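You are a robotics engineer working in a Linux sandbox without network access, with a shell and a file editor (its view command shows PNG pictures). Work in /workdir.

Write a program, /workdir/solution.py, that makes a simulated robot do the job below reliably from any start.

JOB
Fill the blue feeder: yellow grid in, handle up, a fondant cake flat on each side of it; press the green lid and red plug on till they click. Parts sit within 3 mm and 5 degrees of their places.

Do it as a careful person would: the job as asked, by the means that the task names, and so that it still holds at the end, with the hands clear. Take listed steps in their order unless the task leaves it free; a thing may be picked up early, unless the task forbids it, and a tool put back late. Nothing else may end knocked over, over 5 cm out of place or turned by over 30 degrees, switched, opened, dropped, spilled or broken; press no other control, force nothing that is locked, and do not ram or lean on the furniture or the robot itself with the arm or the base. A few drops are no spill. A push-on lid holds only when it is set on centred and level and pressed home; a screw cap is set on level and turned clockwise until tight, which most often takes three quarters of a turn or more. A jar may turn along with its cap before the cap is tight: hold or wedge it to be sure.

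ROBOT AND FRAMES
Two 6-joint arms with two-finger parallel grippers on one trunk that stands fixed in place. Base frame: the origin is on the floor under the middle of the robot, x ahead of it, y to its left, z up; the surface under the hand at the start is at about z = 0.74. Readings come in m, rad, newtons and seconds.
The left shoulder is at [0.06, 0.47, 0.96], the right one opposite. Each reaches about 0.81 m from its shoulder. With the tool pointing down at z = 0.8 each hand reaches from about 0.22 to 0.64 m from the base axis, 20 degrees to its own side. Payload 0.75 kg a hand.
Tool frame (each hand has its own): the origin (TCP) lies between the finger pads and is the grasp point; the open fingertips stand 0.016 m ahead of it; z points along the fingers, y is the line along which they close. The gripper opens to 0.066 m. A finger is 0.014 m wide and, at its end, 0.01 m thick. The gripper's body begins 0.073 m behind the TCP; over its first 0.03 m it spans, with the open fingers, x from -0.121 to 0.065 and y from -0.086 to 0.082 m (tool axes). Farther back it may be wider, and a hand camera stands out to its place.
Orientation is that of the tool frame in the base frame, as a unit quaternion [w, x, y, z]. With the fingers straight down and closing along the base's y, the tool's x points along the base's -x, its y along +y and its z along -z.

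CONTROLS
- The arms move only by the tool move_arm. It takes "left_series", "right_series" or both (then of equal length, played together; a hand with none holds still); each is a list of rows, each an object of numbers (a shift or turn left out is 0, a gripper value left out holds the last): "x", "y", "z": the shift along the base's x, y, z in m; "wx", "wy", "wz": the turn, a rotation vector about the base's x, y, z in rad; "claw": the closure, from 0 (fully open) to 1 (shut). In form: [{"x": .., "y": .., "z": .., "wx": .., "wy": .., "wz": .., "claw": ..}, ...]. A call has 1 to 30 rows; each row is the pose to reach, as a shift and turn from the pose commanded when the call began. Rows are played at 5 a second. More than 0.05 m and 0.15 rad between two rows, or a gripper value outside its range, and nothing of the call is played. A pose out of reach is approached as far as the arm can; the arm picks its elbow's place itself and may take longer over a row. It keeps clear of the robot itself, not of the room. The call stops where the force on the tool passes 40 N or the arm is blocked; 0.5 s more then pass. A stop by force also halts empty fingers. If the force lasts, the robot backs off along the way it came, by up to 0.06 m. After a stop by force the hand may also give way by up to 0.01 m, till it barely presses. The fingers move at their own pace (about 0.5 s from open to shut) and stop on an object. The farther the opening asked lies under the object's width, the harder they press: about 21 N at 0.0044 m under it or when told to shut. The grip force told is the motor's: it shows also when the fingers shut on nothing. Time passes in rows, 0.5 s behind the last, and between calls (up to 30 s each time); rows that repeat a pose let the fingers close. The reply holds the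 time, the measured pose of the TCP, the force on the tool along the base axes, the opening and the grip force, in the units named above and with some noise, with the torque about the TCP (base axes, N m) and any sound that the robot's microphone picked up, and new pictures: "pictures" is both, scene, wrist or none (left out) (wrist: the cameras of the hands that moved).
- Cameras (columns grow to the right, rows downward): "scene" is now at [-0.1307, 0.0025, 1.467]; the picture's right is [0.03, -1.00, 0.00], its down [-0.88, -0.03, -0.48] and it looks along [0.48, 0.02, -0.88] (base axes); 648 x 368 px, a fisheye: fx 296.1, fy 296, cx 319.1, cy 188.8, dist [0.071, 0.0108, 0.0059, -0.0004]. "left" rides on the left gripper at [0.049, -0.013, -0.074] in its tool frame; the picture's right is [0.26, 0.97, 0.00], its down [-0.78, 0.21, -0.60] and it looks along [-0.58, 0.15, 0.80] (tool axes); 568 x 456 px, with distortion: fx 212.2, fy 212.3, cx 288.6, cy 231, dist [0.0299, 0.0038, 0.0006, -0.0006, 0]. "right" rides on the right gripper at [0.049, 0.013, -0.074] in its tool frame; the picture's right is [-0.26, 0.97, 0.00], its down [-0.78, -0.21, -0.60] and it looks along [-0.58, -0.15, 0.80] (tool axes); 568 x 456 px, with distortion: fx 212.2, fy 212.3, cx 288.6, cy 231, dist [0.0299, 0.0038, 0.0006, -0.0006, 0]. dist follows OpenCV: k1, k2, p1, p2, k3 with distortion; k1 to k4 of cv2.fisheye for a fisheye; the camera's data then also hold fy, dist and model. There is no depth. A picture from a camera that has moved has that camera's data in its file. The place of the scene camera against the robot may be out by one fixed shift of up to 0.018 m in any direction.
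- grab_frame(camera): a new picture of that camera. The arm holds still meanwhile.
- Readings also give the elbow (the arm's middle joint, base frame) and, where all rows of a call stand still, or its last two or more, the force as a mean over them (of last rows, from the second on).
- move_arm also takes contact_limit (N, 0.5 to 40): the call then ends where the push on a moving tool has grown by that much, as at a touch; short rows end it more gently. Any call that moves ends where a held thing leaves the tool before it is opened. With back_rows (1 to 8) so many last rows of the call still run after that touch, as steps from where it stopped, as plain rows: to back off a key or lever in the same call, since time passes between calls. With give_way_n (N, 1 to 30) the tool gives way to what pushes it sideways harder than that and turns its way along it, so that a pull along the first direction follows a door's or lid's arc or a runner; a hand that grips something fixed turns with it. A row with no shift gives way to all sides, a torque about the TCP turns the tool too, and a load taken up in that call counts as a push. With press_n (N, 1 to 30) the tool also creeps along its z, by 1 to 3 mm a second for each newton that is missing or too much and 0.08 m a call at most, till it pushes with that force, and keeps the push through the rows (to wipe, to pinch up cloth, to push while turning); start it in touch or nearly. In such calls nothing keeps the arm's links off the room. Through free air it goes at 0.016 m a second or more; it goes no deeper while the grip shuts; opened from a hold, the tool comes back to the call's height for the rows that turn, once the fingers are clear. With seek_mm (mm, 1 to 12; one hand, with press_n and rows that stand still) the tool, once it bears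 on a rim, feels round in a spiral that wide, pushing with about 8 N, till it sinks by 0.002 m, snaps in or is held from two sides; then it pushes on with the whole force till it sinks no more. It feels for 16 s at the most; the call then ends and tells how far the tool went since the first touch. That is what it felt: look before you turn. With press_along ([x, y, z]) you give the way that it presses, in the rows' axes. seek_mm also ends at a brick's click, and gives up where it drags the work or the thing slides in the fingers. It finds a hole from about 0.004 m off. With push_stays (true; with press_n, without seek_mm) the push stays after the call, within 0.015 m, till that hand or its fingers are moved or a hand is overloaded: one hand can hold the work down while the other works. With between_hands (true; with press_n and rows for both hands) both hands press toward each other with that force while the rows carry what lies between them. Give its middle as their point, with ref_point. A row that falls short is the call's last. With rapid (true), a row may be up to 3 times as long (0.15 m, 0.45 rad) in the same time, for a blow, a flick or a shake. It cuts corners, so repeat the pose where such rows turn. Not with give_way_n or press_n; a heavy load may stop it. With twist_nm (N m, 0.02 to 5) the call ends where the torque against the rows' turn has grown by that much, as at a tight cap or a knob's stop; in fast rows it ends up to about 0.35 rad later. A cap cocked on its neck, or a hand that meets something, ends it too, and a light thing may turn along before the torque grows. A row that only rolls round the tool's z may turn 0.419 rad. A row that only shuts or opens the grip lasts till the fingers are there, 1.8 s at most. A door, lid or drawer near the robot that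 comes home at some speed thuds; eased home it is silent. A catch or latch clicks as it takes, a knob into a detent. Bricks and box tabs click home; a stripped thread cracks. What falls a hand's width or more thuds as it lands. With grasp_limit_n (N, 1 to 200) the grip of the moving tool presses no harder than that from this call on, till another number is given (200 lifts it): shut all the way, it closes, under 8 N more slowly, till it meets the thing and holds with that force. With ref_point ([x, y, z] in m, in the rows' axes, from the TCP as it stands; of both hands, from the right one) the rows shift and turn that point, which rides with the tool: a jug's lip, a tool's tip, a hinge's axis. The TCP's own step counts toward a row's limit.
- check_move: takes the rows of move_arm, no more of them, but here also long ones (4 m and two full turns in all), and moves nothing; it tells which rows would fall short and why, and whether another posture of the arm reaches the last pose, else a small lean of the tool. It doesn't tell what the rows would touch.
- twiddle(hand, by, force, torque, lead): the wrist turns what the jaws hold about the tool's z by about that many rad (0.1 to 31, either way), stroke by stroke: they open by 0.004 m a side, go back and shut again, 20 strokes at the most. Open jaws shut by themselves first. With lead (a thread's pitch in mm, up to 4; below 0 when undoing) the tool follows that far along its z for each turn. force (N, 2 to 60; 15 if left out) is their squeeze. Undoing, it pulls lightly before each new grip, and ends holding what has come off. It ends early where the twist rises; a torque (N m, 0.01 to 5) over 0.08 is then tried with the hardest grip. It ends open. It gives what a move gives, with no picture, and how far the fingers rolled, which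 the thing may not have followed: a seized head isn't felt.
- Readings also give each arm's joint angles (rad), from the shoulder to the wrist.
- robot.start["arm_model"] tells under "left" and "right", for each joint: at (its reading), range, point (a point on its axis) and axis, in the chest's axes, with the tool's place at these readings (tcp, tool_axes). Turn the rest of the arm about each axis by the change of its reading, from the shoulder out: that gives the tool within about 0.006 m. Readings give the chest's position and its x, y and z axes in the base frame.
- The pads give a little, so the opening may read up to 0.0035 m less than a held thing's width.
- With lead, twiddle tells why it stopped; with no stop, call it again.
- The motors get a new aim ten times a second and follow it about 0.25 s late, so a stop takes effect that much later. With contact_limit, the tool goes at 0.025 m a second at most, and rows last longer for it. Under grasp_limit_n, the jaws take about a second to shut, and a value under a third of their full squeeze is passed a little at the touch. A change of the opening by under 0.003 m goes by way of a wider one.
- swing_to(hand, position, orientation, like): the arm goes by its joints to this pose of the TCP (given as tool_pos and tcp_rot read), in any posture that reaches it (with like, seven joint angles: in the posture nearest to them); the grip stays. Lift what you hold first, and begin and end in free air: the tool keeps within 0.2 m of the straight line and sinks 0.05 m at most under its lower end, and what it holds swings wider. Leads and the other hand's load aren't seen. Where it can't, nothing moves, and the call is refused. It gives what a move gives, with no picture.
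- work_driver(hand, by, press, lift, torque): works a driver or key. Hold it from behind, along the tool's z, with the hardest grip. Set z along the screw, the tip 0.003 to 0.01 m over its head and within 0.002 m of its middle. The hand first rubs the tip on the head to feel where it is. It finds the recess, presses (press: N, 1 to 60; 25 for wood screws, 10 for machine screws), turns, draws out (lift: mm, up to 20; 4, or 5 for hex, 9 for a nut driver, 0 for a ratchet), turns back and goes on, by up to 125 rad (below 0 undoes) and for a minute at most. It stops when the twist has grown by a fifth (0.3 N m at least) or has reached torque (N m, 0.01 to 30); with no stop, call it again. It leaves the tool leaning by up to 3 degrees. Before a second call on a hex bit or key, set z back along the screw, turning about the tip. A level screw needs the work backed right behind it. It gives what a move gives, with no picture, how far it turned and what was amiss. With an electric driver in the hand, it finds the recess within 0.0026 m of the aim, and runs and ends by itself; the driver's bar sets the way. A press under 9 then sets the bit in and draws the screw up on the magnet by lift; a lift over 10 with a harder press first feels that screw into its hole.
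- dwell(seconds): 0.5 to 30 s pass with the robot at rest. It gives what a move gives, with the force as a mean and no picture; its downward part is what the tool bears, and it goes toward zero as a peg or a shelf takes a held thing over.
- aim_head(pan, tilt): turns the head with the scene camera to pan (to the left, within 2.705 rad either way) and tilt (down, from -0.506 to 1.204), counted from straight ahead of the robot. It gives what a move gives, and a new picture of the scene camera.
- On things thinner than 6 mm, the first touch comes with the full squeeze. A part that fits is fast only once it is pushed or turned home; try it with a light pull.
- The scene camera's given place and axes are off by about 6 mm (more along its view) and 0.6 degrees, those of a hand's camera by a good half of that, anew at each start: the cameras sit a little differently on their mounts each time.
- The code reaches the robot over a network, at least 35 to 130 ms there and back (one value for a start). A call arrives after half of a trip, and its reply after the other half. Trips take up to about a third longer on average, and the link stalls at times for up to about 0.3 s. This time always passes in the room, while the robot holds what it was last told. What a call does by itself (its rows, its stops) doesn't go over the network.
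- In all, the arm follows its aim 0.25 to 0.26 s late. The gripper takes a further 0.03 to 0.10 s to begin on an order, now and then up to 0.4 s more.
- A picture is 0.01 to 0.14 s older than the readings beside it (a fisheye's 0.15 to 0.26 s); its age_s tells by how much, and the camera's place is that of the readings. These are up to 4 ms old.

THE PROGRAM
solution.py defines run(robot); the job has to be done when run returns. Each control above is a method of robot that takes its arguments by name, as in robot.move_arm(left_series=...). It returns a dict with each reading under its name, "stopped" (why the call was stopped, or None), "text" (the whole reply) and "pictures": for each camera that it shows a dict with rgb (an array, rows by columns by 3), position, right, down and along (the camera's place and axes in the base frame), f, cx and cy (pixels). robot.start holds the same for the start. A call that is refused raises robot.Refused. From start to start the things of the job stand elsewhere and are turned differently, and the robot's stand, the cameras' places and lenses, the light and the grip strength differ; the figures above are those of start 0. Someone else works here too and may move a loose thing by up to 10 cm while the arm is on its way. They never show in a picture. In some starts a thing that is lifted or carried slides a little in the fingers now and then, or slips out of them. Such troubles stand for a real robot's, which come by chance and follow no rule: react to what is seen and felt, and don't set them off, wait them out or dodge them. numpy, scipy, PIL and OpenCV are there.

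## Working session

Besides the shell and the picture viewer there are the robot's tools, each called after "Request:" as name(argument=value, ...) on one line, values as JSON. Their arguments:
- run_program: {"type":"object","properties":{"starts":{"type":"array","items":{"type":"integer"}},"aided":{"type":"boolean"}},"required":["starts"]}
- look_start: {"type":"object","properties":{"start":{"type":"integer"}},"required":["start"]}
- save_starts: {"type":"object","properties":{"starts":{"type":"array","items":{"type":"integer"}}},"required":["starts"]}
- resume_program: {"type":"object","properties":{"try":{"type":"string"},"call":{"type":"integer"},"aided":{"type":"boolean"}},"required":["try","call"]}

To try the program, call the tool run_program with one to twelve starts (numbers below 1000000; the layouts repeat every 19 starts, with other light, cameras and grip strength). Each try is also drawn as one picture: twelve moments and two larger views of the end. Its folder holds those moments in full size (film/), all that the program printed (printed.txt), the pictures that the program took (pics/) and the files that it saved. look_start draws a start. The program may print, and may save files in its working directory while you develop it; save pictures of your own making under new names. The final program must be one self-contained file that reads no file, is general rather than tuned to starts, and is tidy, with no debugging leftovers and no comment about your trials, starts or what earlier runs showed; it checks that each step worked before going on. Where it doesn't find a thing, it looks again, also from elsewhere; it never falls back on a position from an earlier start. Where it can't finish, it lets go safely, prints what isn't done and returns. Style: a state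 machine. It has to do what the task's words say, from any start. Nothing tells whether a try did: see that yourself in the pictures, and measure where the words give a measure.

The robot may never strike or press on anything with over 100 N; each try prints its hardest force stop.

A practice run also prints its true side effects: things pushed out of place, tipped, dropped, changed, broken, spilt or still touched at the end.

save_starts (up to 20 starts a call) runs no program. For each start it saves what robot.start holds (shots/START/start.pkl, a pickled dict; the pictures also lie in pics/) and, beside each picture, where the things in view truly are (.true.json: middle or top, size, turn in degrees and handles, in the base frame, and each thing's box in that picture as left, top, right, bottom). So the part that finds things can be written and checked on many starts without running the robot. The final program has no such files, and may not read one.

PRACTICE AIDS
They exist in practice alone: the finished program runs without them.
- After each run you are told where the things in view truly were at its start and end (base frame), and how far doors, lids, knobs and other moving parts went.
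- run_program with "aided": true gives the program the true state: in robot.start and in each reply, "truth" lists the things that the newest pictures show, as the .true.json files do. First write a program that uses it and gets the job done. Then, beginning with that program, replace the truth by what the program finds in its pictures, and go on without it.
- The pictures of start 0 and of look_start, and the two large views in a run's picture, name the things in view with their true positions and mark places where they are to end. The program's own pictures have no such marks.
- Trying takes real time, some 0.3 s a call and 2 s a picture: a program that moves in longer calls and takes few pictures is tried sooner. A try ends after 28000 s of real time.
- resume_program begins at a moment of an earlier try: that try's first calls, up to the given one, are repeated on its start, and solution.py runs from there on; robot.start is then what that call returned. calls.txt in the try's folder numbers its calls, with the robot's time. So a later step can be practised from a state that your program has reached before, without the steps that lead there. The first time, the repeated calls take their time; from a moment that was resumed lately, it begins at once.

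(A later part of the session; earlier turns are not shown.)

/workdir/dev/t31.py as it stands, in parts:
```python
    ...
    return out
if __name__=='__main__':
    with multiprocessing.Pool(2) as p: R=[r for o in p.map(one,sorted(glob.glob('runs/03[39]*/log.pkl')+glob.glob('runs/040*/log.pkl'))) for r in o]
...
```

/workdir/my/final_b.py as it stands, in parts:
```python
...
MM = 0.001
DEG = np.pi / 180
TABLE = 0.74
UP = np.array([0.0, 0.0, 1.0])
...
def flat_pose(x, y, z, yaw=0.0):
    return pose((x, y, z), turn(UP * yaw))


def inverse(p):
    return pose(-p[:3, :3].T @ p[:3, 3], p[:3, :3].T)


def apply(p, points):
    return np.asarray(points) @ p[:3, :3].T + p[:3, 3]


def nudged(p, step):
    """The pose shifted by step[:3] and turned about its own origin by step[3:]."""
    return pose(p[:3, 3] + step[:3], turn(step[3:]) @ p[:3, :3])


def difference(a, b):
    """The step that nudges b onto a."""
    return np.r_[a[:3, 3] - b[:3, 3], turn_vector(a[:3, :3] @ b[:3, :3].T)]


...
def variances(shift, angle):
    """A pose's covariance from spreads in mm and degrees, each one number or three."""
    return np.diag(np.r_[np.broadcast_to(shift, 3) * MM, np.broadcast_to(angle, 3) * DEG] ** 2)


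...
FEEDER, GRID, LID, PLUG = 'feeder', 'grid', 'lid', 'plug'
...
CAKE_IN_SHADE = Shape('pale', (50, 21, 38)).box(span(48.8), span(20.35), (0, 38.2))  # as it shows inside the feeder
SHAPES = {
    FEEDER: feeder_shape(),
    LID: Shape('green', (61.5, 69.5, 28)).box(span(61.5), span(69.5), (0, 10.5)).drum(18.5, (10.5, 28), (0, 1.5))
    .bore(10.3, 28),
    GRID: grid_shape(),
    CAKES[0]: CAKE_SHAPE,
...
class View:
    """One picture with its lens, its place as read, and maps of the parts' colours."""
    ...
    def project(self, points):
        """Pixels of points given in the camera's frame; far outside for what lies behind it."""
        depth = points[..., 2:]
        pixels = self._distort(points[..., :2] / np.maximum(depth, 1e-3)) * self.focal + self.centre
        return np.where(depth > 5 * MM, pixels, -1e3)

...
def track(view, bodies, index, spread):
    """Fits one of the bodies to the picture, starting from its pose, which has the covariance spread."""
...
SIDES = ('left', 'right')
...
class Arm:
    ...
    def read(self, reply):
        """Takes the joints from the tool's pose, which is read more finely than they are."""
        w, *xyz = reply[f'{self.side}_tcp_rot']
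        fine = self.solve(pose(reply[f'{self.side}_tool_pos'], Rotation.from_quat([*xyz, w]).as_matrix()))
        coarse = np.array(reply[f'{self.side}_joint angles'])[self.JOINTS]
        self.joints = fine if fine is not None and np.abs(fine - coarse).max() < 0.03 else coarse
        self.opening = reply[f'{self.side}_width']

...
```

Request:
run_program(starts=[1010,1011,1012,1013,1014,1015,1016,1017,1018,1019])

```text
start 1010: the program ran to its end; ended at 478 s after 234 calls; force stops 0; side effects: none; picture: runs/064_start1010/film.png
truly, at the start (base frame, m): fondant feeder middle [0.383, -0.11, 0.767], turned -90.0 degrees; bee grid middle [0.432, 0.067, 0.762], turned 0.0 degrees; fondant cake middle [0.394, 0.173, 0.759], turned 2.0 degrees; fondant cake middle [0.4, 0.311, 0.759], turned -171.0 degrees; feeder lid middle [0.382, -0.25, 0.754], turned -93.0 degrees; vent plug middle [0.46, -0.363, 0.751], turned -169.0 degrees; kitchen scale middle [0.39, -0.485, 0.749], turned -90.0 degrees; kitchen scale tare button middle [0.314, -0.54, 0.759], slid to -0.0 (shut 0.0, open 0.002)
truly, at the end (base frame, m): fondant feeder middle [0.384, -0.112, 0.767], turned -90.0 degrees; feeder lid middle [0.384, -0.112, 0.8], turned -90.0 degrees; vent plug middle [0.384, -0.112, 0.817], turned 102.0 degrees; kitchen scale tare button middle [0.314, -0.54, 0.759], slid to -0.0 (shut 0.0, open 0.002); kitchen scale middle [0.39, -0.485, 0.749], turned -90.0 degrees; wire bow middle [0.598, 0.55, 0.75], turned -90.0 degrees; bottom wax paper sheet middle [0.662, -0.347, 0.74]; middle wax paper sheet middle [0.663, -0.345, 0.741]
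truly, parts that move: kitchen scale tare button slides from 0 (shut) to 2 (open) mm: -0 at the start, -0 to -0 on the way, -0 at the end; opened carton front flap turns from 0 (shut) to 150 (open) degrees: -0 at the start, -0 to -0 on the way, -0 at the end; opened carton left flap turns from 0 (shut) to 150 (open) degrees: -0 at the start, -0 to -0 on the way, -0 at the end
approach: the grid isn't where it was
The feeder is filled and shut.

start 1011: the program ran to its end; ended at 449 s after 242 calls; force stops 0; side effects: none; picture: runs/064_start1011/film.png
truly, at the start (base frame, m): fondant feeder middle [0.419, 0.012, 0.767], turned -93.0 degrees; bee grid middle [0.523, 0.155, 0.762], turned -90.0 degrees; fondant cake middle [0.42, 0.363, 0.759], turned 105.0 degrees; fondant cake middle [0.562, 0.28, 0.759], turned 105.0 degrees; feeder lid middle [0.464, -0.129, 0.754], turned -90.0 degrees; vent plug middle [0.427, -0.232, 0.751], turned -2.0 degrees; marker pen middle [0.63, 0.08, 0.749], turned -82.0 degrees; kitchen scale middle [0.44, -0.385, 0.749], turned -90.0 degrees; silicone spatula middle [0.66, 0.31, 0.746], turned -86.0 degrees; kitchen scale tare button middle [0.364, -0.44, 0.759], slid to -0.0 (shut 0.0, open 0.002)
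truly, at the end (base frame, m): fondant feeder middle [0.421, 0.013, 0.767], turned -93.0 degrees; feeder lid middle [0.421, 0.013, 0.8], turned -93.0 degrees; vent plug middle [0.421, 0.013, 0.817], turned 161.0 degrees; kitchen scale tare button middle [0.364, -0.44, 0.759], slid to -0.0 (shut 0.0, open 0.002); kitchen scale middle [0.44, -0.385, 0.749], turned -90.0 degrees; wire bow middle [0.648, 0.65, 0.75], turned -90.0 degrees
truly, parts that move: kitchen scale tare button slides from 0 (shut) to 2 (open) mm: -0 at the start, -0 to -0 on the way, -0 at the end; opened carton front flap turns from 0 (shut) to 150 (open) degrees: -0 at the start, -0 to -0 on the way, -0 at the end; opened carton left flap turns from 0 (shut) to 150 (open) degrees: -0 at the start, -0 to -0 on the way, -0 at the end
The feeder is filled and shut.

start 1012: the program ran to its end; ended at 499 s after 285 calls; force stops 0; side effects: none; picture: runs/064_start1012/film.png
truly, at the start (base frame, m): fondant feeder middle [0.478, 0.01, 0.767], turned -98.0 degrees; bee grid middle [0.492, 0.149, 0.762], turned -90.0 degrees; fondant cake middle [0.557, 0.332, 0.759], turned 92.0 degrees; fondant cake middle [0.458, 0.385, 0.759], turned 77.0 degrees; feeder lid middle [0.447, -0.153, 0.754], turned -92.0 degrees; vent plug middle [0.588, -0.132, 0.751], turned 100.0 degrees; kitchen scale middle [0.44, -0.385, 0.749], turned -90.0 degrees; marker pen middle [0.63, 0.08, 0.749], turned -82.0 degrees; silicone spatula middle [0.66, 0.31, 0.746], turned -86.0 degrees; kitchen scale tare button middle [0.364, -0.44, 0.759], slid to -0.0 (shut 0.0, open 0.002)
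truly, at the end (base frame, m): fondant feeder middle [0.476, 0.01, 0.767], turned -98.0 degrees; feeder lid middle [0.476, 0.01, 0.8], turned -99.0 degrees; vent plug middle [0.476, 0.01, 0.817], turned 122.0 degrees; kitchen scale tare button middle [0.364, -0.44, 0.759], slid to -0.0 (shut 0.0, open 0.002); kitchen scale middle [0.44, -0.385, 0.749], turned -90.0 degrees; wire bow middle [0.648, 0.65, 0.75], turned -90.0 degrees
truly, parts that move: kitchen scale tare button slides from 0 (shut) to 2 (open) mm: -0 at the start, -0 to -0 on the way, -0 at the end; opened carton front flap turns from 0 (shut) to 150 (open) degrees: -0 at the start, -0 to -0 on the way, -0 at the end; opened carton left flap turns from 0 (shut) to 150 (open) degrees: -0 at the start, -0 to -0 on the way, -0 at the end
The feeder is filled and shut.

start 1013: the program ran to its end; ended at 417 s after 217 calls; force stops 0; side effects: none; picture: runs/064_start1013/film.png
truly, at the start (base frame, m): fondant feeder middle [0.391, 0.103, 0.767], turned -104.0 degrees; bee grid middle [0.381, 0.271, 0.762], turned -90.0 degrees; fondant cake middle [0.414, 0.38, 0.759], turned -171.0 degrees; fondant cake middle [0.522, 0.236, 0.759], turned -88.0 degrees; feeder lid middle [0.426, -0.051, 0.754], turned -88.0 degrees; vent plug middle [0.33, -0.16, 0.751], turned -42.0 degrees; kitchen scale middle [0.39, -0.285, 0.749], turned -90.0 degrees; marker pen middle [0.58, 0.18, 0.749], turned -82.0 degrees; kitchen scale tare button middle [0.314, -0.34, 0.759], slid to -0.0 (shut 0.0, open 0.002); top wax paper sheet middle [0.664, -0.143, 0.741]; middle wax paper sheet middle [0.663, -0.145, 0.741]; bottom wax paper sheet middle [0.662, -0.147, 0.74]; silicone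 spatula middle [0.61, 0.41, 0.746], turned -86.0 degrees
truly, at the end (base frame, m): fondant feeder middle [0.389, 0.105, 0.767], turned -105.0 degrees; feeder lid middle [0.389, 0.105, 0.8], turned -105.0 degrees; vent plug middle [0.389, 0.105, 0.817], turned -168.0 degrees; kitchen scale tare button middle [0.314, -0.34, 0.759], slid to -0.0 (shut 0.0, open 0.002); kitchen scale middle [0.39, -0.285, 0.749], turned -90.0 degrees; wire bow middle [0.598, 0.75, 0.75], turned -90.0 degrees; silicone spatula middle [0.61, 0.41, 0.746], turned -86.0 degrees
truly, parts that move: kitchen scale tare button slides from 0 (shut) to 2 (open) mm: -0 at the start, -0 to -0 on the way, -0 at the end; opened carton front flap turns from 0 (shut) to 150 (open) degrees: -0 at the start, -0 to -0 on the way, -0 at the end; opened carton left flap turns from 0 (shut) to 150 (open) degrees: -0 at the start, -0 to -0 on the way, -0 at the end
The feeder is filled and shut.

start 1014: the program ran to its end; ended at 447 s after 244 calls; force stops 0; side effects: none; picture: runs/064_start1014/film.png
truly, at the start (base frame, m): fondant feeder middle [0.438, 0.093, 0.767], turned -94.0 degrees; bee grid middle [0.52, 0.274, 0.762], turned -99.0 degrees; fondant cake middle [0.374, 0.357, 0.759], turned 3.0 degrees; fondant cake middle [0.516, 0.387, 0.759], turned 10.0 degrees; feeder lid middle [0.432, -0.049, 0.754], turned -92.0 degrees; vent plug middle [0.412, -0.159, 0.751], turned 69.0 degrees; silicone spatula middle [0.66, 0.41, 0.746], turned -86.0 degrees; marker pen middle [0.63, 0.18, 0.749], turned -82.0 degrees; kitchen scale middle [0.44, -0.285, 0.749], turned -90.0 degrees; kitchen scale tare button middle [0.364, -0.34, 0.759], slid to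 -0.0 (shut 0.0, open 0.002)
truly, at the end (base frame, m): fondant feeder middle [0.438, 0.095, 0.767], turned -94.0 degrees; feeder lid middle [0.438, 0.095, 0.8], turned -95.0 degrees; vent plug middle [0.438, 0.095, 0.817], turned -25.0 degrees; kitchen scale tare button middle [0.364, -0.34, 0.759], slid to -0.0 (shut 0.0, open 0.002); kitchen scale middle [0.44, -0.285, 0.749], turned -90.0 degrees; wire bow middle [0.648, 0.75, 0.75], turned -90.0 degrees; silicone spatula middle [0.66, 0.41, 0.746], turned -86.0 degrees
truly, parts that move: kitchen scale tare button slides from 0 (shut) to 2 (open) mm: -0 at the start, -0 to -0 on the way, -0 at the end; opened carton front flap turns from 0 (shut) to 150 (open) degrees: -0 at the start, -0 to -0 on the way, -0 at the end; opened carton left flap turns from 0 (shut) to 150 (open) degrees: -0 at the start, -0 to -0 on the way, -0 at the end
The feeder is filled and shut.

start 1015: the program ran to its end; ended at 443 s after 237 calls; force stops 0; side effects: none; picture: runs/064_start1015/film.png
truly, at the start (base frame, m): fondant feeder middle [0.515, 0.052, 0.767], turned -95.0 degrees; bee grid middle [0.49, 0.234, 0.762], turned -89.0 degrees; fondant cake middle [0.624, 0.274, 0.759], turned 81.0 degrees; fondant cake middle [0.536, 0.387, 0.759], turned -176.0 degrees; feeder lid middle [0.501, -0.106, 0.754], turned -88.0 degrees; vent plug middle [0.611, -0.113, 0.751], turned 104.0 degrees; kitchen scale middle [0.49, -0.335, 0.749], turned -90.0 degrees; marker pen middle [0.68, 0.13, 0.749], turned -82.0 degrees; kitchen scale tare button middle [0.414, -0.39, 0.759], slid to -0.0 (shut 0.0, open 0.002)
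truly, at the end (base frame, m): fondant feeder middle [0.514, 0.052, 0.767], turned -94.0 degrees; feeder lid middle [0.514, 0.052, 0.8], turned -94.0 degrees; vent plug middle [0.514, 0.052, 0.817], turned 90.0 degrees; kitchen scale tare button middle [0.414, -0.39, 0.759], slid to -0.0 (shut 0.0, open 0.002); kitchen scale middle [0.49, -0.335, 0.749], turned -90.0 degrees; wire bow middle [0.698, 0.7, 0.75], turned -90.0 degrees
truly, parts that move: kitchen scale tare button slides from 0 (shut) to 2 (open) mm: -0 at the start, -0 to -0 on the way, -0 at the end; opened carton front flap turns from 0 (shut) to 150 (open) degrees: -0 at the start, -0 to -0 on the way, -0 at the end; opened carton left flap turns from 0 (shut) to 150 (open) degrees: -0 at the start, -0 to -0 on the way, -0 at the end
approach: the grid isn't where it was
The feeder is filled and shut.

start 1016: the program ran to its end; ended at 470 s after 243 calls; force stops 0; side effects: none; picture: runs/064_start1016/film.png
truly, at the start (base frame, m): fondant feeder middle [0.481, 0.046, 0.767], turned -85.0 degrees; bee grid middle [0.491, 0.2, 0.762], turned -88.0 degrees; fondant cake middle [0.399, 0.346, 0.759], turned 6.0 degrees; fondant cake middle [0.531, 0.35, 0.759], turned -3.0 degrees; feeder lid middle [0.412, -0.105, 0.754], turned -89.0 degrees; vent plug middle [0.536, -0.134, 0.751], turned -158.0 degrees; silicone spatula middle [0.66, 0.36, 0.746], turned -86.0 degrees; marker pen middle [0.63, 0.13, 0.749], turned -82.0 degrees; kitchen scale middle [0.44, -0.335, 0.749], turned -90.0 degrees; kitchen scale tare button middle [0.364, -0.39, 0.759], slid to -0.0 (shut 0.0, open 0.002)
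truly, at the end (base frame, m): fondant feeder middle [0.48, 0.046, 0.767], turned -85.0 degrees; feeder lid middle [0.48, 0.046, 0.8], turned -85.0 degrees; vent plug middle [0.48, 0.046, 0.817], turned -102.0 degrees; kitchen scale tare button middle [0.364, -0.39, 0.759], slid to -0.0 (shut 0.0, open 0.002); kitchen scale middle [0.44, -0.335, 0.749], turned -90.0 degrees; wire bow middle [0.648, 0.7, 0.75], turned -90.0 degrees; silicone spatula middle [0.66, 0.36, 0.746], turned -86.0 degrees
truly, parts that move: kitchen scale tare button slides from 0 (shut) to 2 (open) mm: -0 at the start, -0 to -0 on the way, -0 at the end; opened carton front flap turns from 0 (shut) to 150 (open) degrees: -0 at the start, -0 to -0 on the way, -0 at the end; opened carton left flap turns from 0 (shut) to 150 (open) degrees: -0 at the start, -0 to -0 on the way, -0 at the end
The feeder is filled and shut.

start 1017: the program ran to its end; ended at 480 s after 236 calls; force stops 0; side effects: none; picture: runs/064_start1017/film.png
truly, at the start (base frame, m): fondant feeder middle [0.286, 0.066, 0.767], turned -91.0 degrees; bee grid middle [0.301, 0.238, 0.762], turned -109.0 degrees; fondant cake middle [0.419, 0.182, 0.759], turned 84.0 degrees; fondant cake middle [0.282, 0.355, 0.759], turned -2.0 degrees; feeder lid middle [0.304, -0.076, 0.754], turned -88.0 degrees; vent plug middle [0.223, -0.179, 0.751], turned -79.0 degrees; marker pen middle [0.48, 0.13, 0.749], turned -82.0 degrees; kitchen scale middle [0.29, -0.335, 0.749], turned -90.0 degrees; silicone spatula middle [0.51, 0.36, 0.746], turned -86.0 degrees; kitchen scale tare button middle [0.214, -0.39, 0.759], slid to -0.0 (shut 0.0, open 0.002); top wax paper sheet middle [0.564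, -0.193, 0.741]; middle wax paper sheet middle [0.563, -0.195, 0.741]; bottom wax paper sheet middle [0.562, -0.197, 0.74]; opened carton front flap middle [0.738, 0.117, 0.985], turned to -0.0 degrees (shut 0.0, open 150.0)
truly, at the end (base frame, m): fondant feeder middle [0.287, 0.068, 0.767], turned -91.0 degrees; feeder lid middle [0.287, 0.068, 0.8], turned 89.0 degrees; vent plug middle [0.287, 0.068, 0.817], turned 169.0 degrees; wire bow middle [0.498, 0.7, 0.75], turned -90.0 degrees; kitchen scale tare button middle [0.214, -0.39, 0.759], slid to -0.0 (shut 0.0, open 0.002); kitchen scale middle [0.29, -0.335, 0.749], turned -90.0 degrees; silicone spatula middle [0.51, 0.36, 0.746], turned -86.0 degrees; yellow-ended wooden block middle [0.669, -0.322, 0.797], turned -135.0 degrees; plain wooden block middle [0.672, -0.337, 0.759], turned -137.0 degrees
truly, parts that move: kitchen scale tare button slides from 0 (shut) to 2 (open) mm: -0 at the start, -0 to -0 on the way, -0 at the end; opened carton front flap turns from 0 (shut) to 150 (open) degrees: -0 at the start, -0 to -0 on the way, -0 at the end; opened carton left flap turns from 0 (shut) to 150 (open) degrees: -0 at the start, -0 to -0 on the way, -0 at the end; opened carton right flap turns from 0 (shut) to 150 (open) degrees: -0 at the start, -0 to -0 on the way, -0 at the end
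The feeder is filled and shut.

start 1018: the program ran to its end; ended at 476 s after 260 calls; force stops 0; side effects: none; picture: runs/064_start1018/film.png
truly, at the start (base frame, m): fondant feeder middle [0.432, 0.058, 0.767], turned -87.0 degrees; bee grid middle [0.386, 0.209, 0.762], turned -96.0 degrees; fondant cake middle [0.347, 0.403, 0.759], turned 88.0 degrees; fondant cake middle [0.489, 0.327, 0.759], turned 175.0 degrees; feeder lid middle [0.387, -0.086, 0.754], turned -88.0 degrees; vent plug middle [0.444, -0.192, 0.751], turned -10.0 degrees; silicone spatula middle [0.61, 0.36, 0.746], turned -86.0 degrees; marker pen middle [0.58, 0.13, 0.749], turned -82.0 degrees; kitchen scale middle [0.39, -0.335, 0.749], turned -90.0 degrees
truly, at the end (base frame, m): fondant feeder middle [0.43, 0.059, 0.767], turned -87.0 degrees; feeder lid middle [0.43, 0.059, 0.8], turned -87.0 degrees; vent plug middle [0.43, 0.059, 0.817], turned -116.0 degrees; kitchen scale tare button middle [0.314, -0.39, 0.759], slid to -0.0 (shut 0.0, open 0.002); kitchen scale middle [0.39, -0.335, 0.749], turned -90.0 degrees; wire bow middle [0.598, 0.7, 0.75], turned -90.0 degrees; silicone spatula middle [0.61, 0.36, 0.746], turned -86.0 degrees
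truly, parts that move: kitchen scale tare button slides from 0 (shut) to 2 (open) mm: -0 at the start, -0 to -0 on the way, -0 at the end; opened carton front flap turns from 0 (shut) to 150 (open) degrees: -0 at the start, -0 to -0 on the way, -0 at the end; opened carton left flap turns from 0 (shut) to 150 (open) degrees: -0 at the start, -0 to -0 on the way, -0 at the end
The feeder is filled and shut.

start 1019: the program ran to its end; ended at 427 s after 213 calls; force stops 0; side effects: none; picture: runs/064_start1019/film.png
truly, at the start (base frame, m): fondant feeder middle [0.323, 0.057, 0.767], turned -89.0 degrees; bee grid middle [0.417, 0.205, 0.762], turned -98.0 degrees; fondant cake middle [0.354, 0.397, 0.759], turned 102.0 degrees; fondant cake middle [0.467, 0.342, 0.759], turned 99.0 degrees; feeder lid middle [0.33, -0.102, 0.754], turned -85.0 degrees; vent plug middle [0.275, -0.202, 0.751], turned -88.0 degrees; silicone spatula middle [0.56, 0.36, 0.746], turned -86.0 degrees; wire bow middle [0.548, 0.7, 0.75], turned -90.0 degrees; marker pen middle [0.53, 0.13, 0.749], turned -82.0 degrees; kitchen scale middle [0.34, -0.335, 0.749], turned -90.0 degrees
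truly, at the end (base frame, m): fondant feeder middle [0.322, 0.055, 0.767], turned -89.0 degrees; feeder lid middle [0.322, 0.055, 0.8], turned 91.0 degrees; vent plug middle [0.322, 0.055, 0.817], turned 144.0 degrees; kitchen scale tare button middle [0.264, -0.39, 0.759], slid to -0.0 (shut 0.0, open 0.002); wire bow middle [0.548, 0.7, 0.75], turned -90.0 degrees; kitchen scale middle [0.34, -0.335, 0.749], turned -90.0 degrees; silicone spatula middle [0.56, 0.36, 0.746], turned -86.0 degrees
truly, parts that move: kitchen scale tare button slides from 0 (shut) to 2 (open) mm: -0 at the start, -0 to -0 on the way, -0 at the end; opened carton left flap turns from 0 (shut) to 150 (open) degrees: -0 at the start, -0 to -0 on the way, -0 at the end; opened carton front flap turns from 0 (shut) to 150 (open) degrees: -0 at the start, -0 to -0 on the way, -0 at the end
The feeder is filled and shut.
```

```bash
cd /workdir; ls runs/064_start1010 runs/064_start1010/film; ls runs/064_start1010/pics | head -8; ls runs/064_start1010/pics | wc -l; head -c 600 runs/064_start1010/calls.txt; echo; cat runs/064_start1010/printed.txt; cat dev/t35.py; cat dev/lib.py
```

```text
runs/064_start1010:
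calls.txt
film
film.png
pics
printed.txt
solution.py

runs/064_start1010/film:
00_0s.png
01_50s.png
02_85s.png
03_123s.png
04_160s.png
05_209s.png
06_267s.png
07_307s.png
08_365s.png
09_401s.png
10_441s.png
11_478s.png
000_left.json
000_left.png
000_right.json
000_right.png
000_scene.json
000_scene.png
006_scene.json
006_scene.png
230
1 7.3 s move_arm
2 8.7 s move_arm
3 14.9 s move_arm
4 16.1 s aim_head
5 28.0 s move_arm
6 34.7 s move_arm
7 37.1 s move_arm
8 37.8 s move_arm
9 50.0 s move_arm
10 50.8 s move_arm
11 60.7 s move_arm
12 66.8 s move_arm
13 67.6 s move_arm
14 70.9 s move_arm
15 71.7 s move_arm
16 73.8 s move_arm
17 74.5 s move_arm
18 75.6 s move_arm
19 76.4 s move_arm
20 77.2 s move_arm
21 78.1 s move_arm
22 78.9 s move_arm
23 79.6 s move_arm
24 80.4 s move_arm
25 81.2 s move_arm
26 81.9 s move_arm
27 83.1 s move_arm
28 84.9 s move_arm
29 85.7 s move_arm
30 87.0 s move_arm
31 95.1 s move_arm
32 101.7 s move_arm
33
approach: the grid isn't where it was
The feeder is filled and shut.
exec(open('/workdir/dev/lib.py').read())
from PIL import Image
run=sys.argv[1]; nums=list(map(int,sys.argv[2].split(',')))
def load(n,c,white=None):
    d=json.load(open(f'runs/{run}/pics/{n:03d}_{c}.json')); d['rgb']=np.array(Image.open(f'runs/{run}/pics/{n:03d}_{c}.png').convert('RGB'))
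    return View(d,white)
W={c:load(0,c).white for c in ('left','right','scene')}
F=flat_pose(0.527,0.040,TABLE,-91*DEG)
ims=[]
for n in nums:
    row=[]
    for c in ('right','scene','left'):
        v=load(n,c,W[c]); cam=inverse(v.read_pose)
        def bodies(f,dy,dx=0): return [(SHAPES[FEEDER],f),(SHAPES[GRID],f@flat_pose(0,0,4*MM)),(CAKE_IN_SHADE,f@flat_pose(0,-33.5*MM,6.7*MM)),(CAKE_IN_SHADE,f@flat_pose(dx*MM,(31.5+dy)*MM,6.7*MM))]
        best=None
        for k in range(12):
            st=nudged(cam@F,np.r_[np.random.default_rng(k).normal(size=3)*0.008*(k>0),0,0,0])
            s=track(v,bodies(st,0),0,variances(12,2.5))
            if s: s=track(v,bodies(s.place,0),0,variances(2,1))
            if s and (not best or s.support>best.support): best=s
        if not best: print(n,c,'none'); continue
        f=best.place; R=np.kron(np.eye(2),f[:3,:3]); out=[]
        for dy in (-6,-3,0,3,6):
            s=track(v,bodies(f,dy),3,R@variances((2.5,2.5,0.4),(0.4,0.4,2))@R.T+variances(0.7,0.4))
            if s: o=difference(inverse(f)@s.place,flat_pose(0,31.5*MM,6.7*MM)); out.append('%d→%s %.2f/%d'%(dy,show(o),s.support,s.edges))
        print(n,c,'feeder %.2f'%best.support); [print('      ',o) for o in out]
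        im=draw(v,bodies(f,float(sys.argv[3]),1.4)[:4],4); p=(v.project(apply(f,UP*0.04))*4).astype(int); h={'scene':150,'right':260,'left':330}[c]
        raw=cv2.resize(v.rgb.astype(np.uint8),None,fx=4,fy=4,interpolation=cv2.INTER_CUBIC)
        for I in (im,): row.append(cv2.resize(cv2.getRectSubPix(I,(2*h,2*h),tuple(map(float,p))),(560,560)))
    ims.append(np.hstack(row))
cv2.imwrite('my/a.png',np.vstack(ims)[...,::-1])
import sys,pickle,json,time,glob
for f in ('p1_geom','p2_shapes','p2b_parts','p3_view','p4_search','p5_arm','p6_belief','p7_plan'): exec(compile(open(f'/workdir/dev/{f}.py').read(),f,'exec'))
sys.path.insert(0,"/workdir/dev"); from mont import *
np.set_printoptions(precision=2,suppress=True,linewidth=200)
TN={'fondant feeder':FEEDER,'bee grid':GRID,'feeder lid':LID,'vent plug':PLUG,'fondant cake':'cake'}
def draw(view,bodies,s=2,g=.8):
    im=cv2.resize((255*(view.rgb/255)**g).astype(np.uint8),None,fx=s,fy=s,interpolation=cv2.INTER_CUBIC)
    for i in range(len(bodies)):
        try: pts,px,n,k=expected_edges(view,bodies,i)
        except Exception: continue
        for p,kk in zip(px,k): cv2.circle(im,tuple(np.round(((p+.5)*s-.5)*8).astype(int)),7,[(255,0,255),(0,255,0),(0,255,255),(255,0,0)][kk],-1,cv2.LINE_AA,3)
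    return im
def restore(log,i,j=None):
    """belief as after look i (arms read from call j)"""
    arms={h:Arm(h,log[0][2]) for h in SIDES}; B=Belief(arms)
    for a in arms.values(): a.read(log[i if j is None else j][2])
    B.values,B.parents,B.mounts,B.cov=pickle.loads(log[i][3]['belief'])
    return B
def show(d): return '[' + ' '.join('%.1f' % v for v in np.r_[d[:3] / MM, d[3:] / DEG]) + ']'
```

View /workdir/runs/064_start1010/film.png

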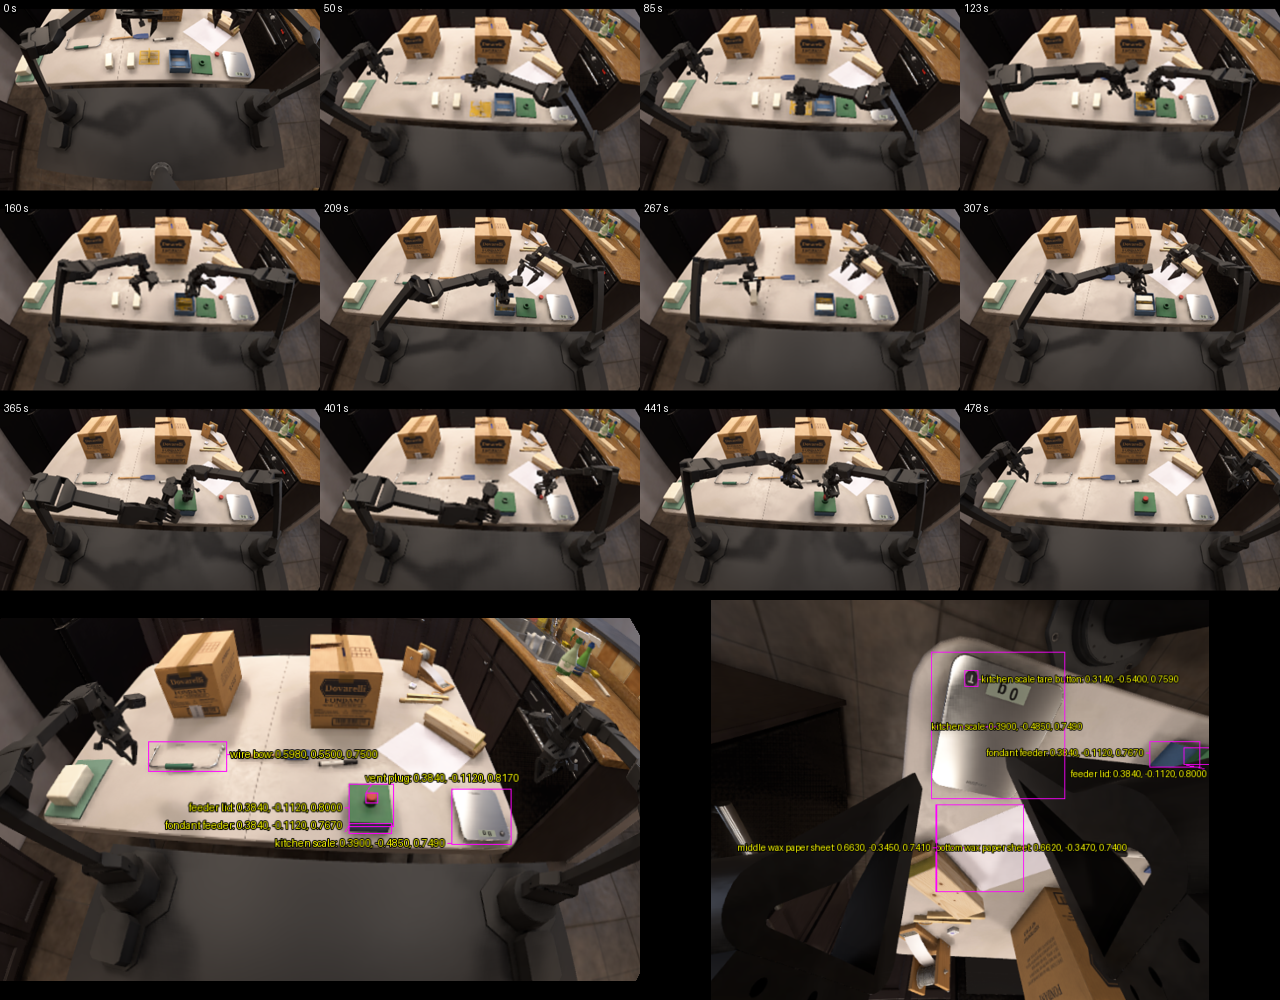

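```bash
cd /workdir; cat > dev/meas.py <<'E'
"""offline: both cakes against the feeder, in the last close pictures before the lid. usage: meas.py out.png RUN:x:y:yaw ..."""
exec(open('/workdir/dev/lib.py').read())
from PIL import Image
import os
from multiprocessing import Pool
def one(arg):
    run,x,y,yaw=arg.split(':'); F=flat_pose(float(x),float(y),TABLE,float(yaw)*DEG)
    def load(n,c,white=None):
        d=json.load(open(f'runs/{run}/pics/{n:03d}_{c}.json')); d['rgb']=np.array(Image.open(f'runs/{run}/pics/{n:03d}_{c}.png').convert('RGB'))
        return View(d,white)
    W={c:load(0,c).white for c in ('left','right','scene')}
    nums=sorted({int(os.path.basename(p)[:3]) for p in glob.glob(f'runs/{run}/pics/*_scene.png')})
    nums=[n for n in nums if all(os.path.exists(f'runs/{run}/pics/{n:03d}_{c}.png') for c in SIDES)]
    seats=[flat_pose(0,s*31.5*MM,6.7*MM) for s in (-1,1)]
    def bodies(f): return [(SHAPES[FEEDER],f),(SHAPES[GRID],f@flat_pose(0,0,4*MM)),*[(CAKE_IN_SHADE,f@s) for s in seats]]
    def measure(n,c):
        v=load(n,c,W[c]); cam=inverse(v.read_pose); best=None
        if np.linalg.norm((cam@F)[:3,3])>0.42: return None
        for k in range(8):
            st=nudged(cam@F,np.r_[np.random.default_rng(k).normal(size=3)*0.008*(k>0),0,0,0])
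            s=track(v,bodies(st),0,variances(12,2.5))
            if s: s=track(v,bodies(s.place),0,variances(2,1))
            if s and (not best or s.support>best.support): best=s
            if best and best.support>0.8: break
        if not best or best.support<0.5: return None
        f=best.place; R=np.kron(np.eye(2),f[:3,:3]); out=[]
        for i in (2,3):
            s=track(v,bodies(f),i,R@variances((2.5,2.5,0.4),(0.4,0.4,2))@R.T+variances(0.3,0.2))
            out.append(s and (difference(inverse(f)@s.place,seats[i-2]),s.support,s.edges))
        return v,f,best.support,out
    found=[]
    for n in nums[::-1]:
        if n==0: break
        ms={c:measure(n,c) for c in SIDES}
        ok={c:m for c,m in ms.items() if m and all(o and o[1]>0.45 for o in m[3])}
        if ok:
            lines=[]
            for c,m in ms.items():
                if m: lines.append(f'{run} pic {n} {c:5s} feeder {m[2]:.2f} '+'  '.join('cake%+d along %.1f across %.1f z %.1f yaw %.1f (%.2f/%d)'%(s,o[0][0]/MM,s*31.5+o[0][1]/MM,o[0][2]/MM,o[0][5]/DEG,o[1],o[2]) if o else '-' for s,o in zip((-1,1),m[3])))
            v,f=max(ok.values(),key=lambda m:min(o[1]*o[2] for o in m[3]))[:2]
            raw=cv2.resize((255*(v.rgb/255)**.8).astype(np.uint8),None,fx=4,fy=4,interpolation=cv2.INTER_CUBIC); p=v.project(apply(f,UP*0.04))*4
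            h=int(4*212*0.115/np.linalg.norm(apply(f,UP*0.04)))
            im=cv2.resize(cv2.getRectSubPix(raw,(2*h,2*h),tuple(map(float,p))),(320,320),interpolation=cv2.INTER_AREA)
            cv2.putText(im,f'{run[-4:]} pic {n}',(4,16),0,0.55,(255,255,0),2)
            return lines,im
    return [run+' none'],np.zeros((320,320,3),np.uint8)
if __name__=='__main__':
    res=Pool(5).map(one,sys.argv[2:]); ims=[r[1] for r in res]
    for r in res: print(*r[0],sep='\n')
    ims+=[0*ims[0]]*(-len(ims)%5)
    cv2.imwrite(sys.argv[1],np.vstack([np.hstack(ims[i:i+5]) for i in range(0,len(ims),5)])[...,::-1])
E
time python3 dev/meas.py my/m064.png 064_start1010:0.384:-0.112:-90 064_start1011:0.421:0.013:-93 064_start1012:0.476:0.01:-98 064_start1013:0.389:0.105:-105 064_start1014:0.438:0.095:-94 064_start1015:0.514:0.052:-94 064_start1016:0.48:0.046:-85 064_start1017:0.287:0.068:-91 064_start1018:0.43:0.059:-87 064_start1019:0.322:0.055:-89
```

```text
064_start1010 pic 197 left  feeder 0.90 cake-1 along -0.3 across -31.3 z -0.0 yaw 0.2 (0.87/45)  cake+1 along 0.8 across 32.7 z 0.1 yaw 0.2 (0.87/45)
064_start1011 pic 200 left  feeder 0.78 cake-1 along -1.1 across -30.9 z -0.1 yaw -0.5 (0.79/51)  cake+1 along -0.4 across 32.2 z 0.0 yaw -0.6 (0.86/68)
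064_start1012 pic 246 left  feeder 0.87 cake-1 along -0.3 across -31.2 z -0.0 yaw -0.1 (0.93/77)  cake+1 along 0.6 across 31.5 z 0.0 yaw 0.7 (0.65/54)
064_start1012 pic 246 right feeder 0.92 -  -
064_start1013 pic 173 right feeder 0.94 cake-1 along -1.6 across -32.5 z 0.0 yaw -0.5 (0.88/45)  cake+1 along -1.2 across 33.0 z 0.2 yaw -0.5 (0.86/59)
064_start1014 pic 197 left  feeder 0.85 -  -
064_start1014 pic 197 right feeder 0.86 cake-1 along -1.4 across -32.5 z -0.1 yaw -0.2 (0.82/47)  cake+1 along -1.9 across 31.9 z 0.1 yaw -0.6 (0.81/48)
064_start1015 pic 188 left  feeder 0.84 cake-1 along 1.0 across -32.3 z 0.0 yaw 0.5 (0.81/45)  cake+1 along 2.7 across 32.1 z 0.1 yaw 0.9 (0.90/47)
064_start1016 pic 199 right feeder 0.76 cake-1 along -1.0 across -31.5 z 0.1 yaw -0.1 (0.89/58)  cake+1 along -0.7 across 32.3 z 0.1 yaw -0.0 (0.93/74)
064_start1017 pic 189 left  feeder 0.92 cake-1 along -0.2 across -30.5 z -0.0 yaw -0.3 (0.89/77)  cake+1 along -0.5 across 31.5 z -0.0 yaw -0.6 (0.77/60)
064_start1017 pic 189 right feeder 0.70 cake-1 along 0.1 across -34.7 z 0.0 yaw 1.0 (0.65/14)  cake+1 along 0.4 across 31.2 z -0.1 yaw -0.8 (0.90/45)
064_start1018 pic 196 left  feeder 0.97 cake-1 along -0.6 across -30.5 z 0.2 yaw 1.0 (0.90/92)  cake+1 along 1.1 across 31.8 z 0.5 yaw 0.1 (0.94/90)
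064_start1018 pic 196 right feeder 0.81 cake-1 along -1.7 across -30.7 z 0.1 yaw 0.7 (0.79/52)  cake+1 along 0.0 across 32.1 z 0.1 yaw -0.1 (0.92/75)
064_start1019 pic 177 left  feeder 0.93 cake-1 along -1.4 across -30.6 z -0.1 yaw 0.2 (0.88/56)  cake+1 along -2.7 across 32.1 z -0.2 yaw 0.1 (0.86/45)
064_start1019 pic 177 right feeder 0.77 cake-1 along 0.0 across -31.5 z 0.0 yaw 0.0 (0.00/0)  cake+1 along -0.0 across 31.5 z -0.0 yaw 0.0 (0.00/0)
real	8m3.971s
user	10m24.499s
sys	0m3.276s
```

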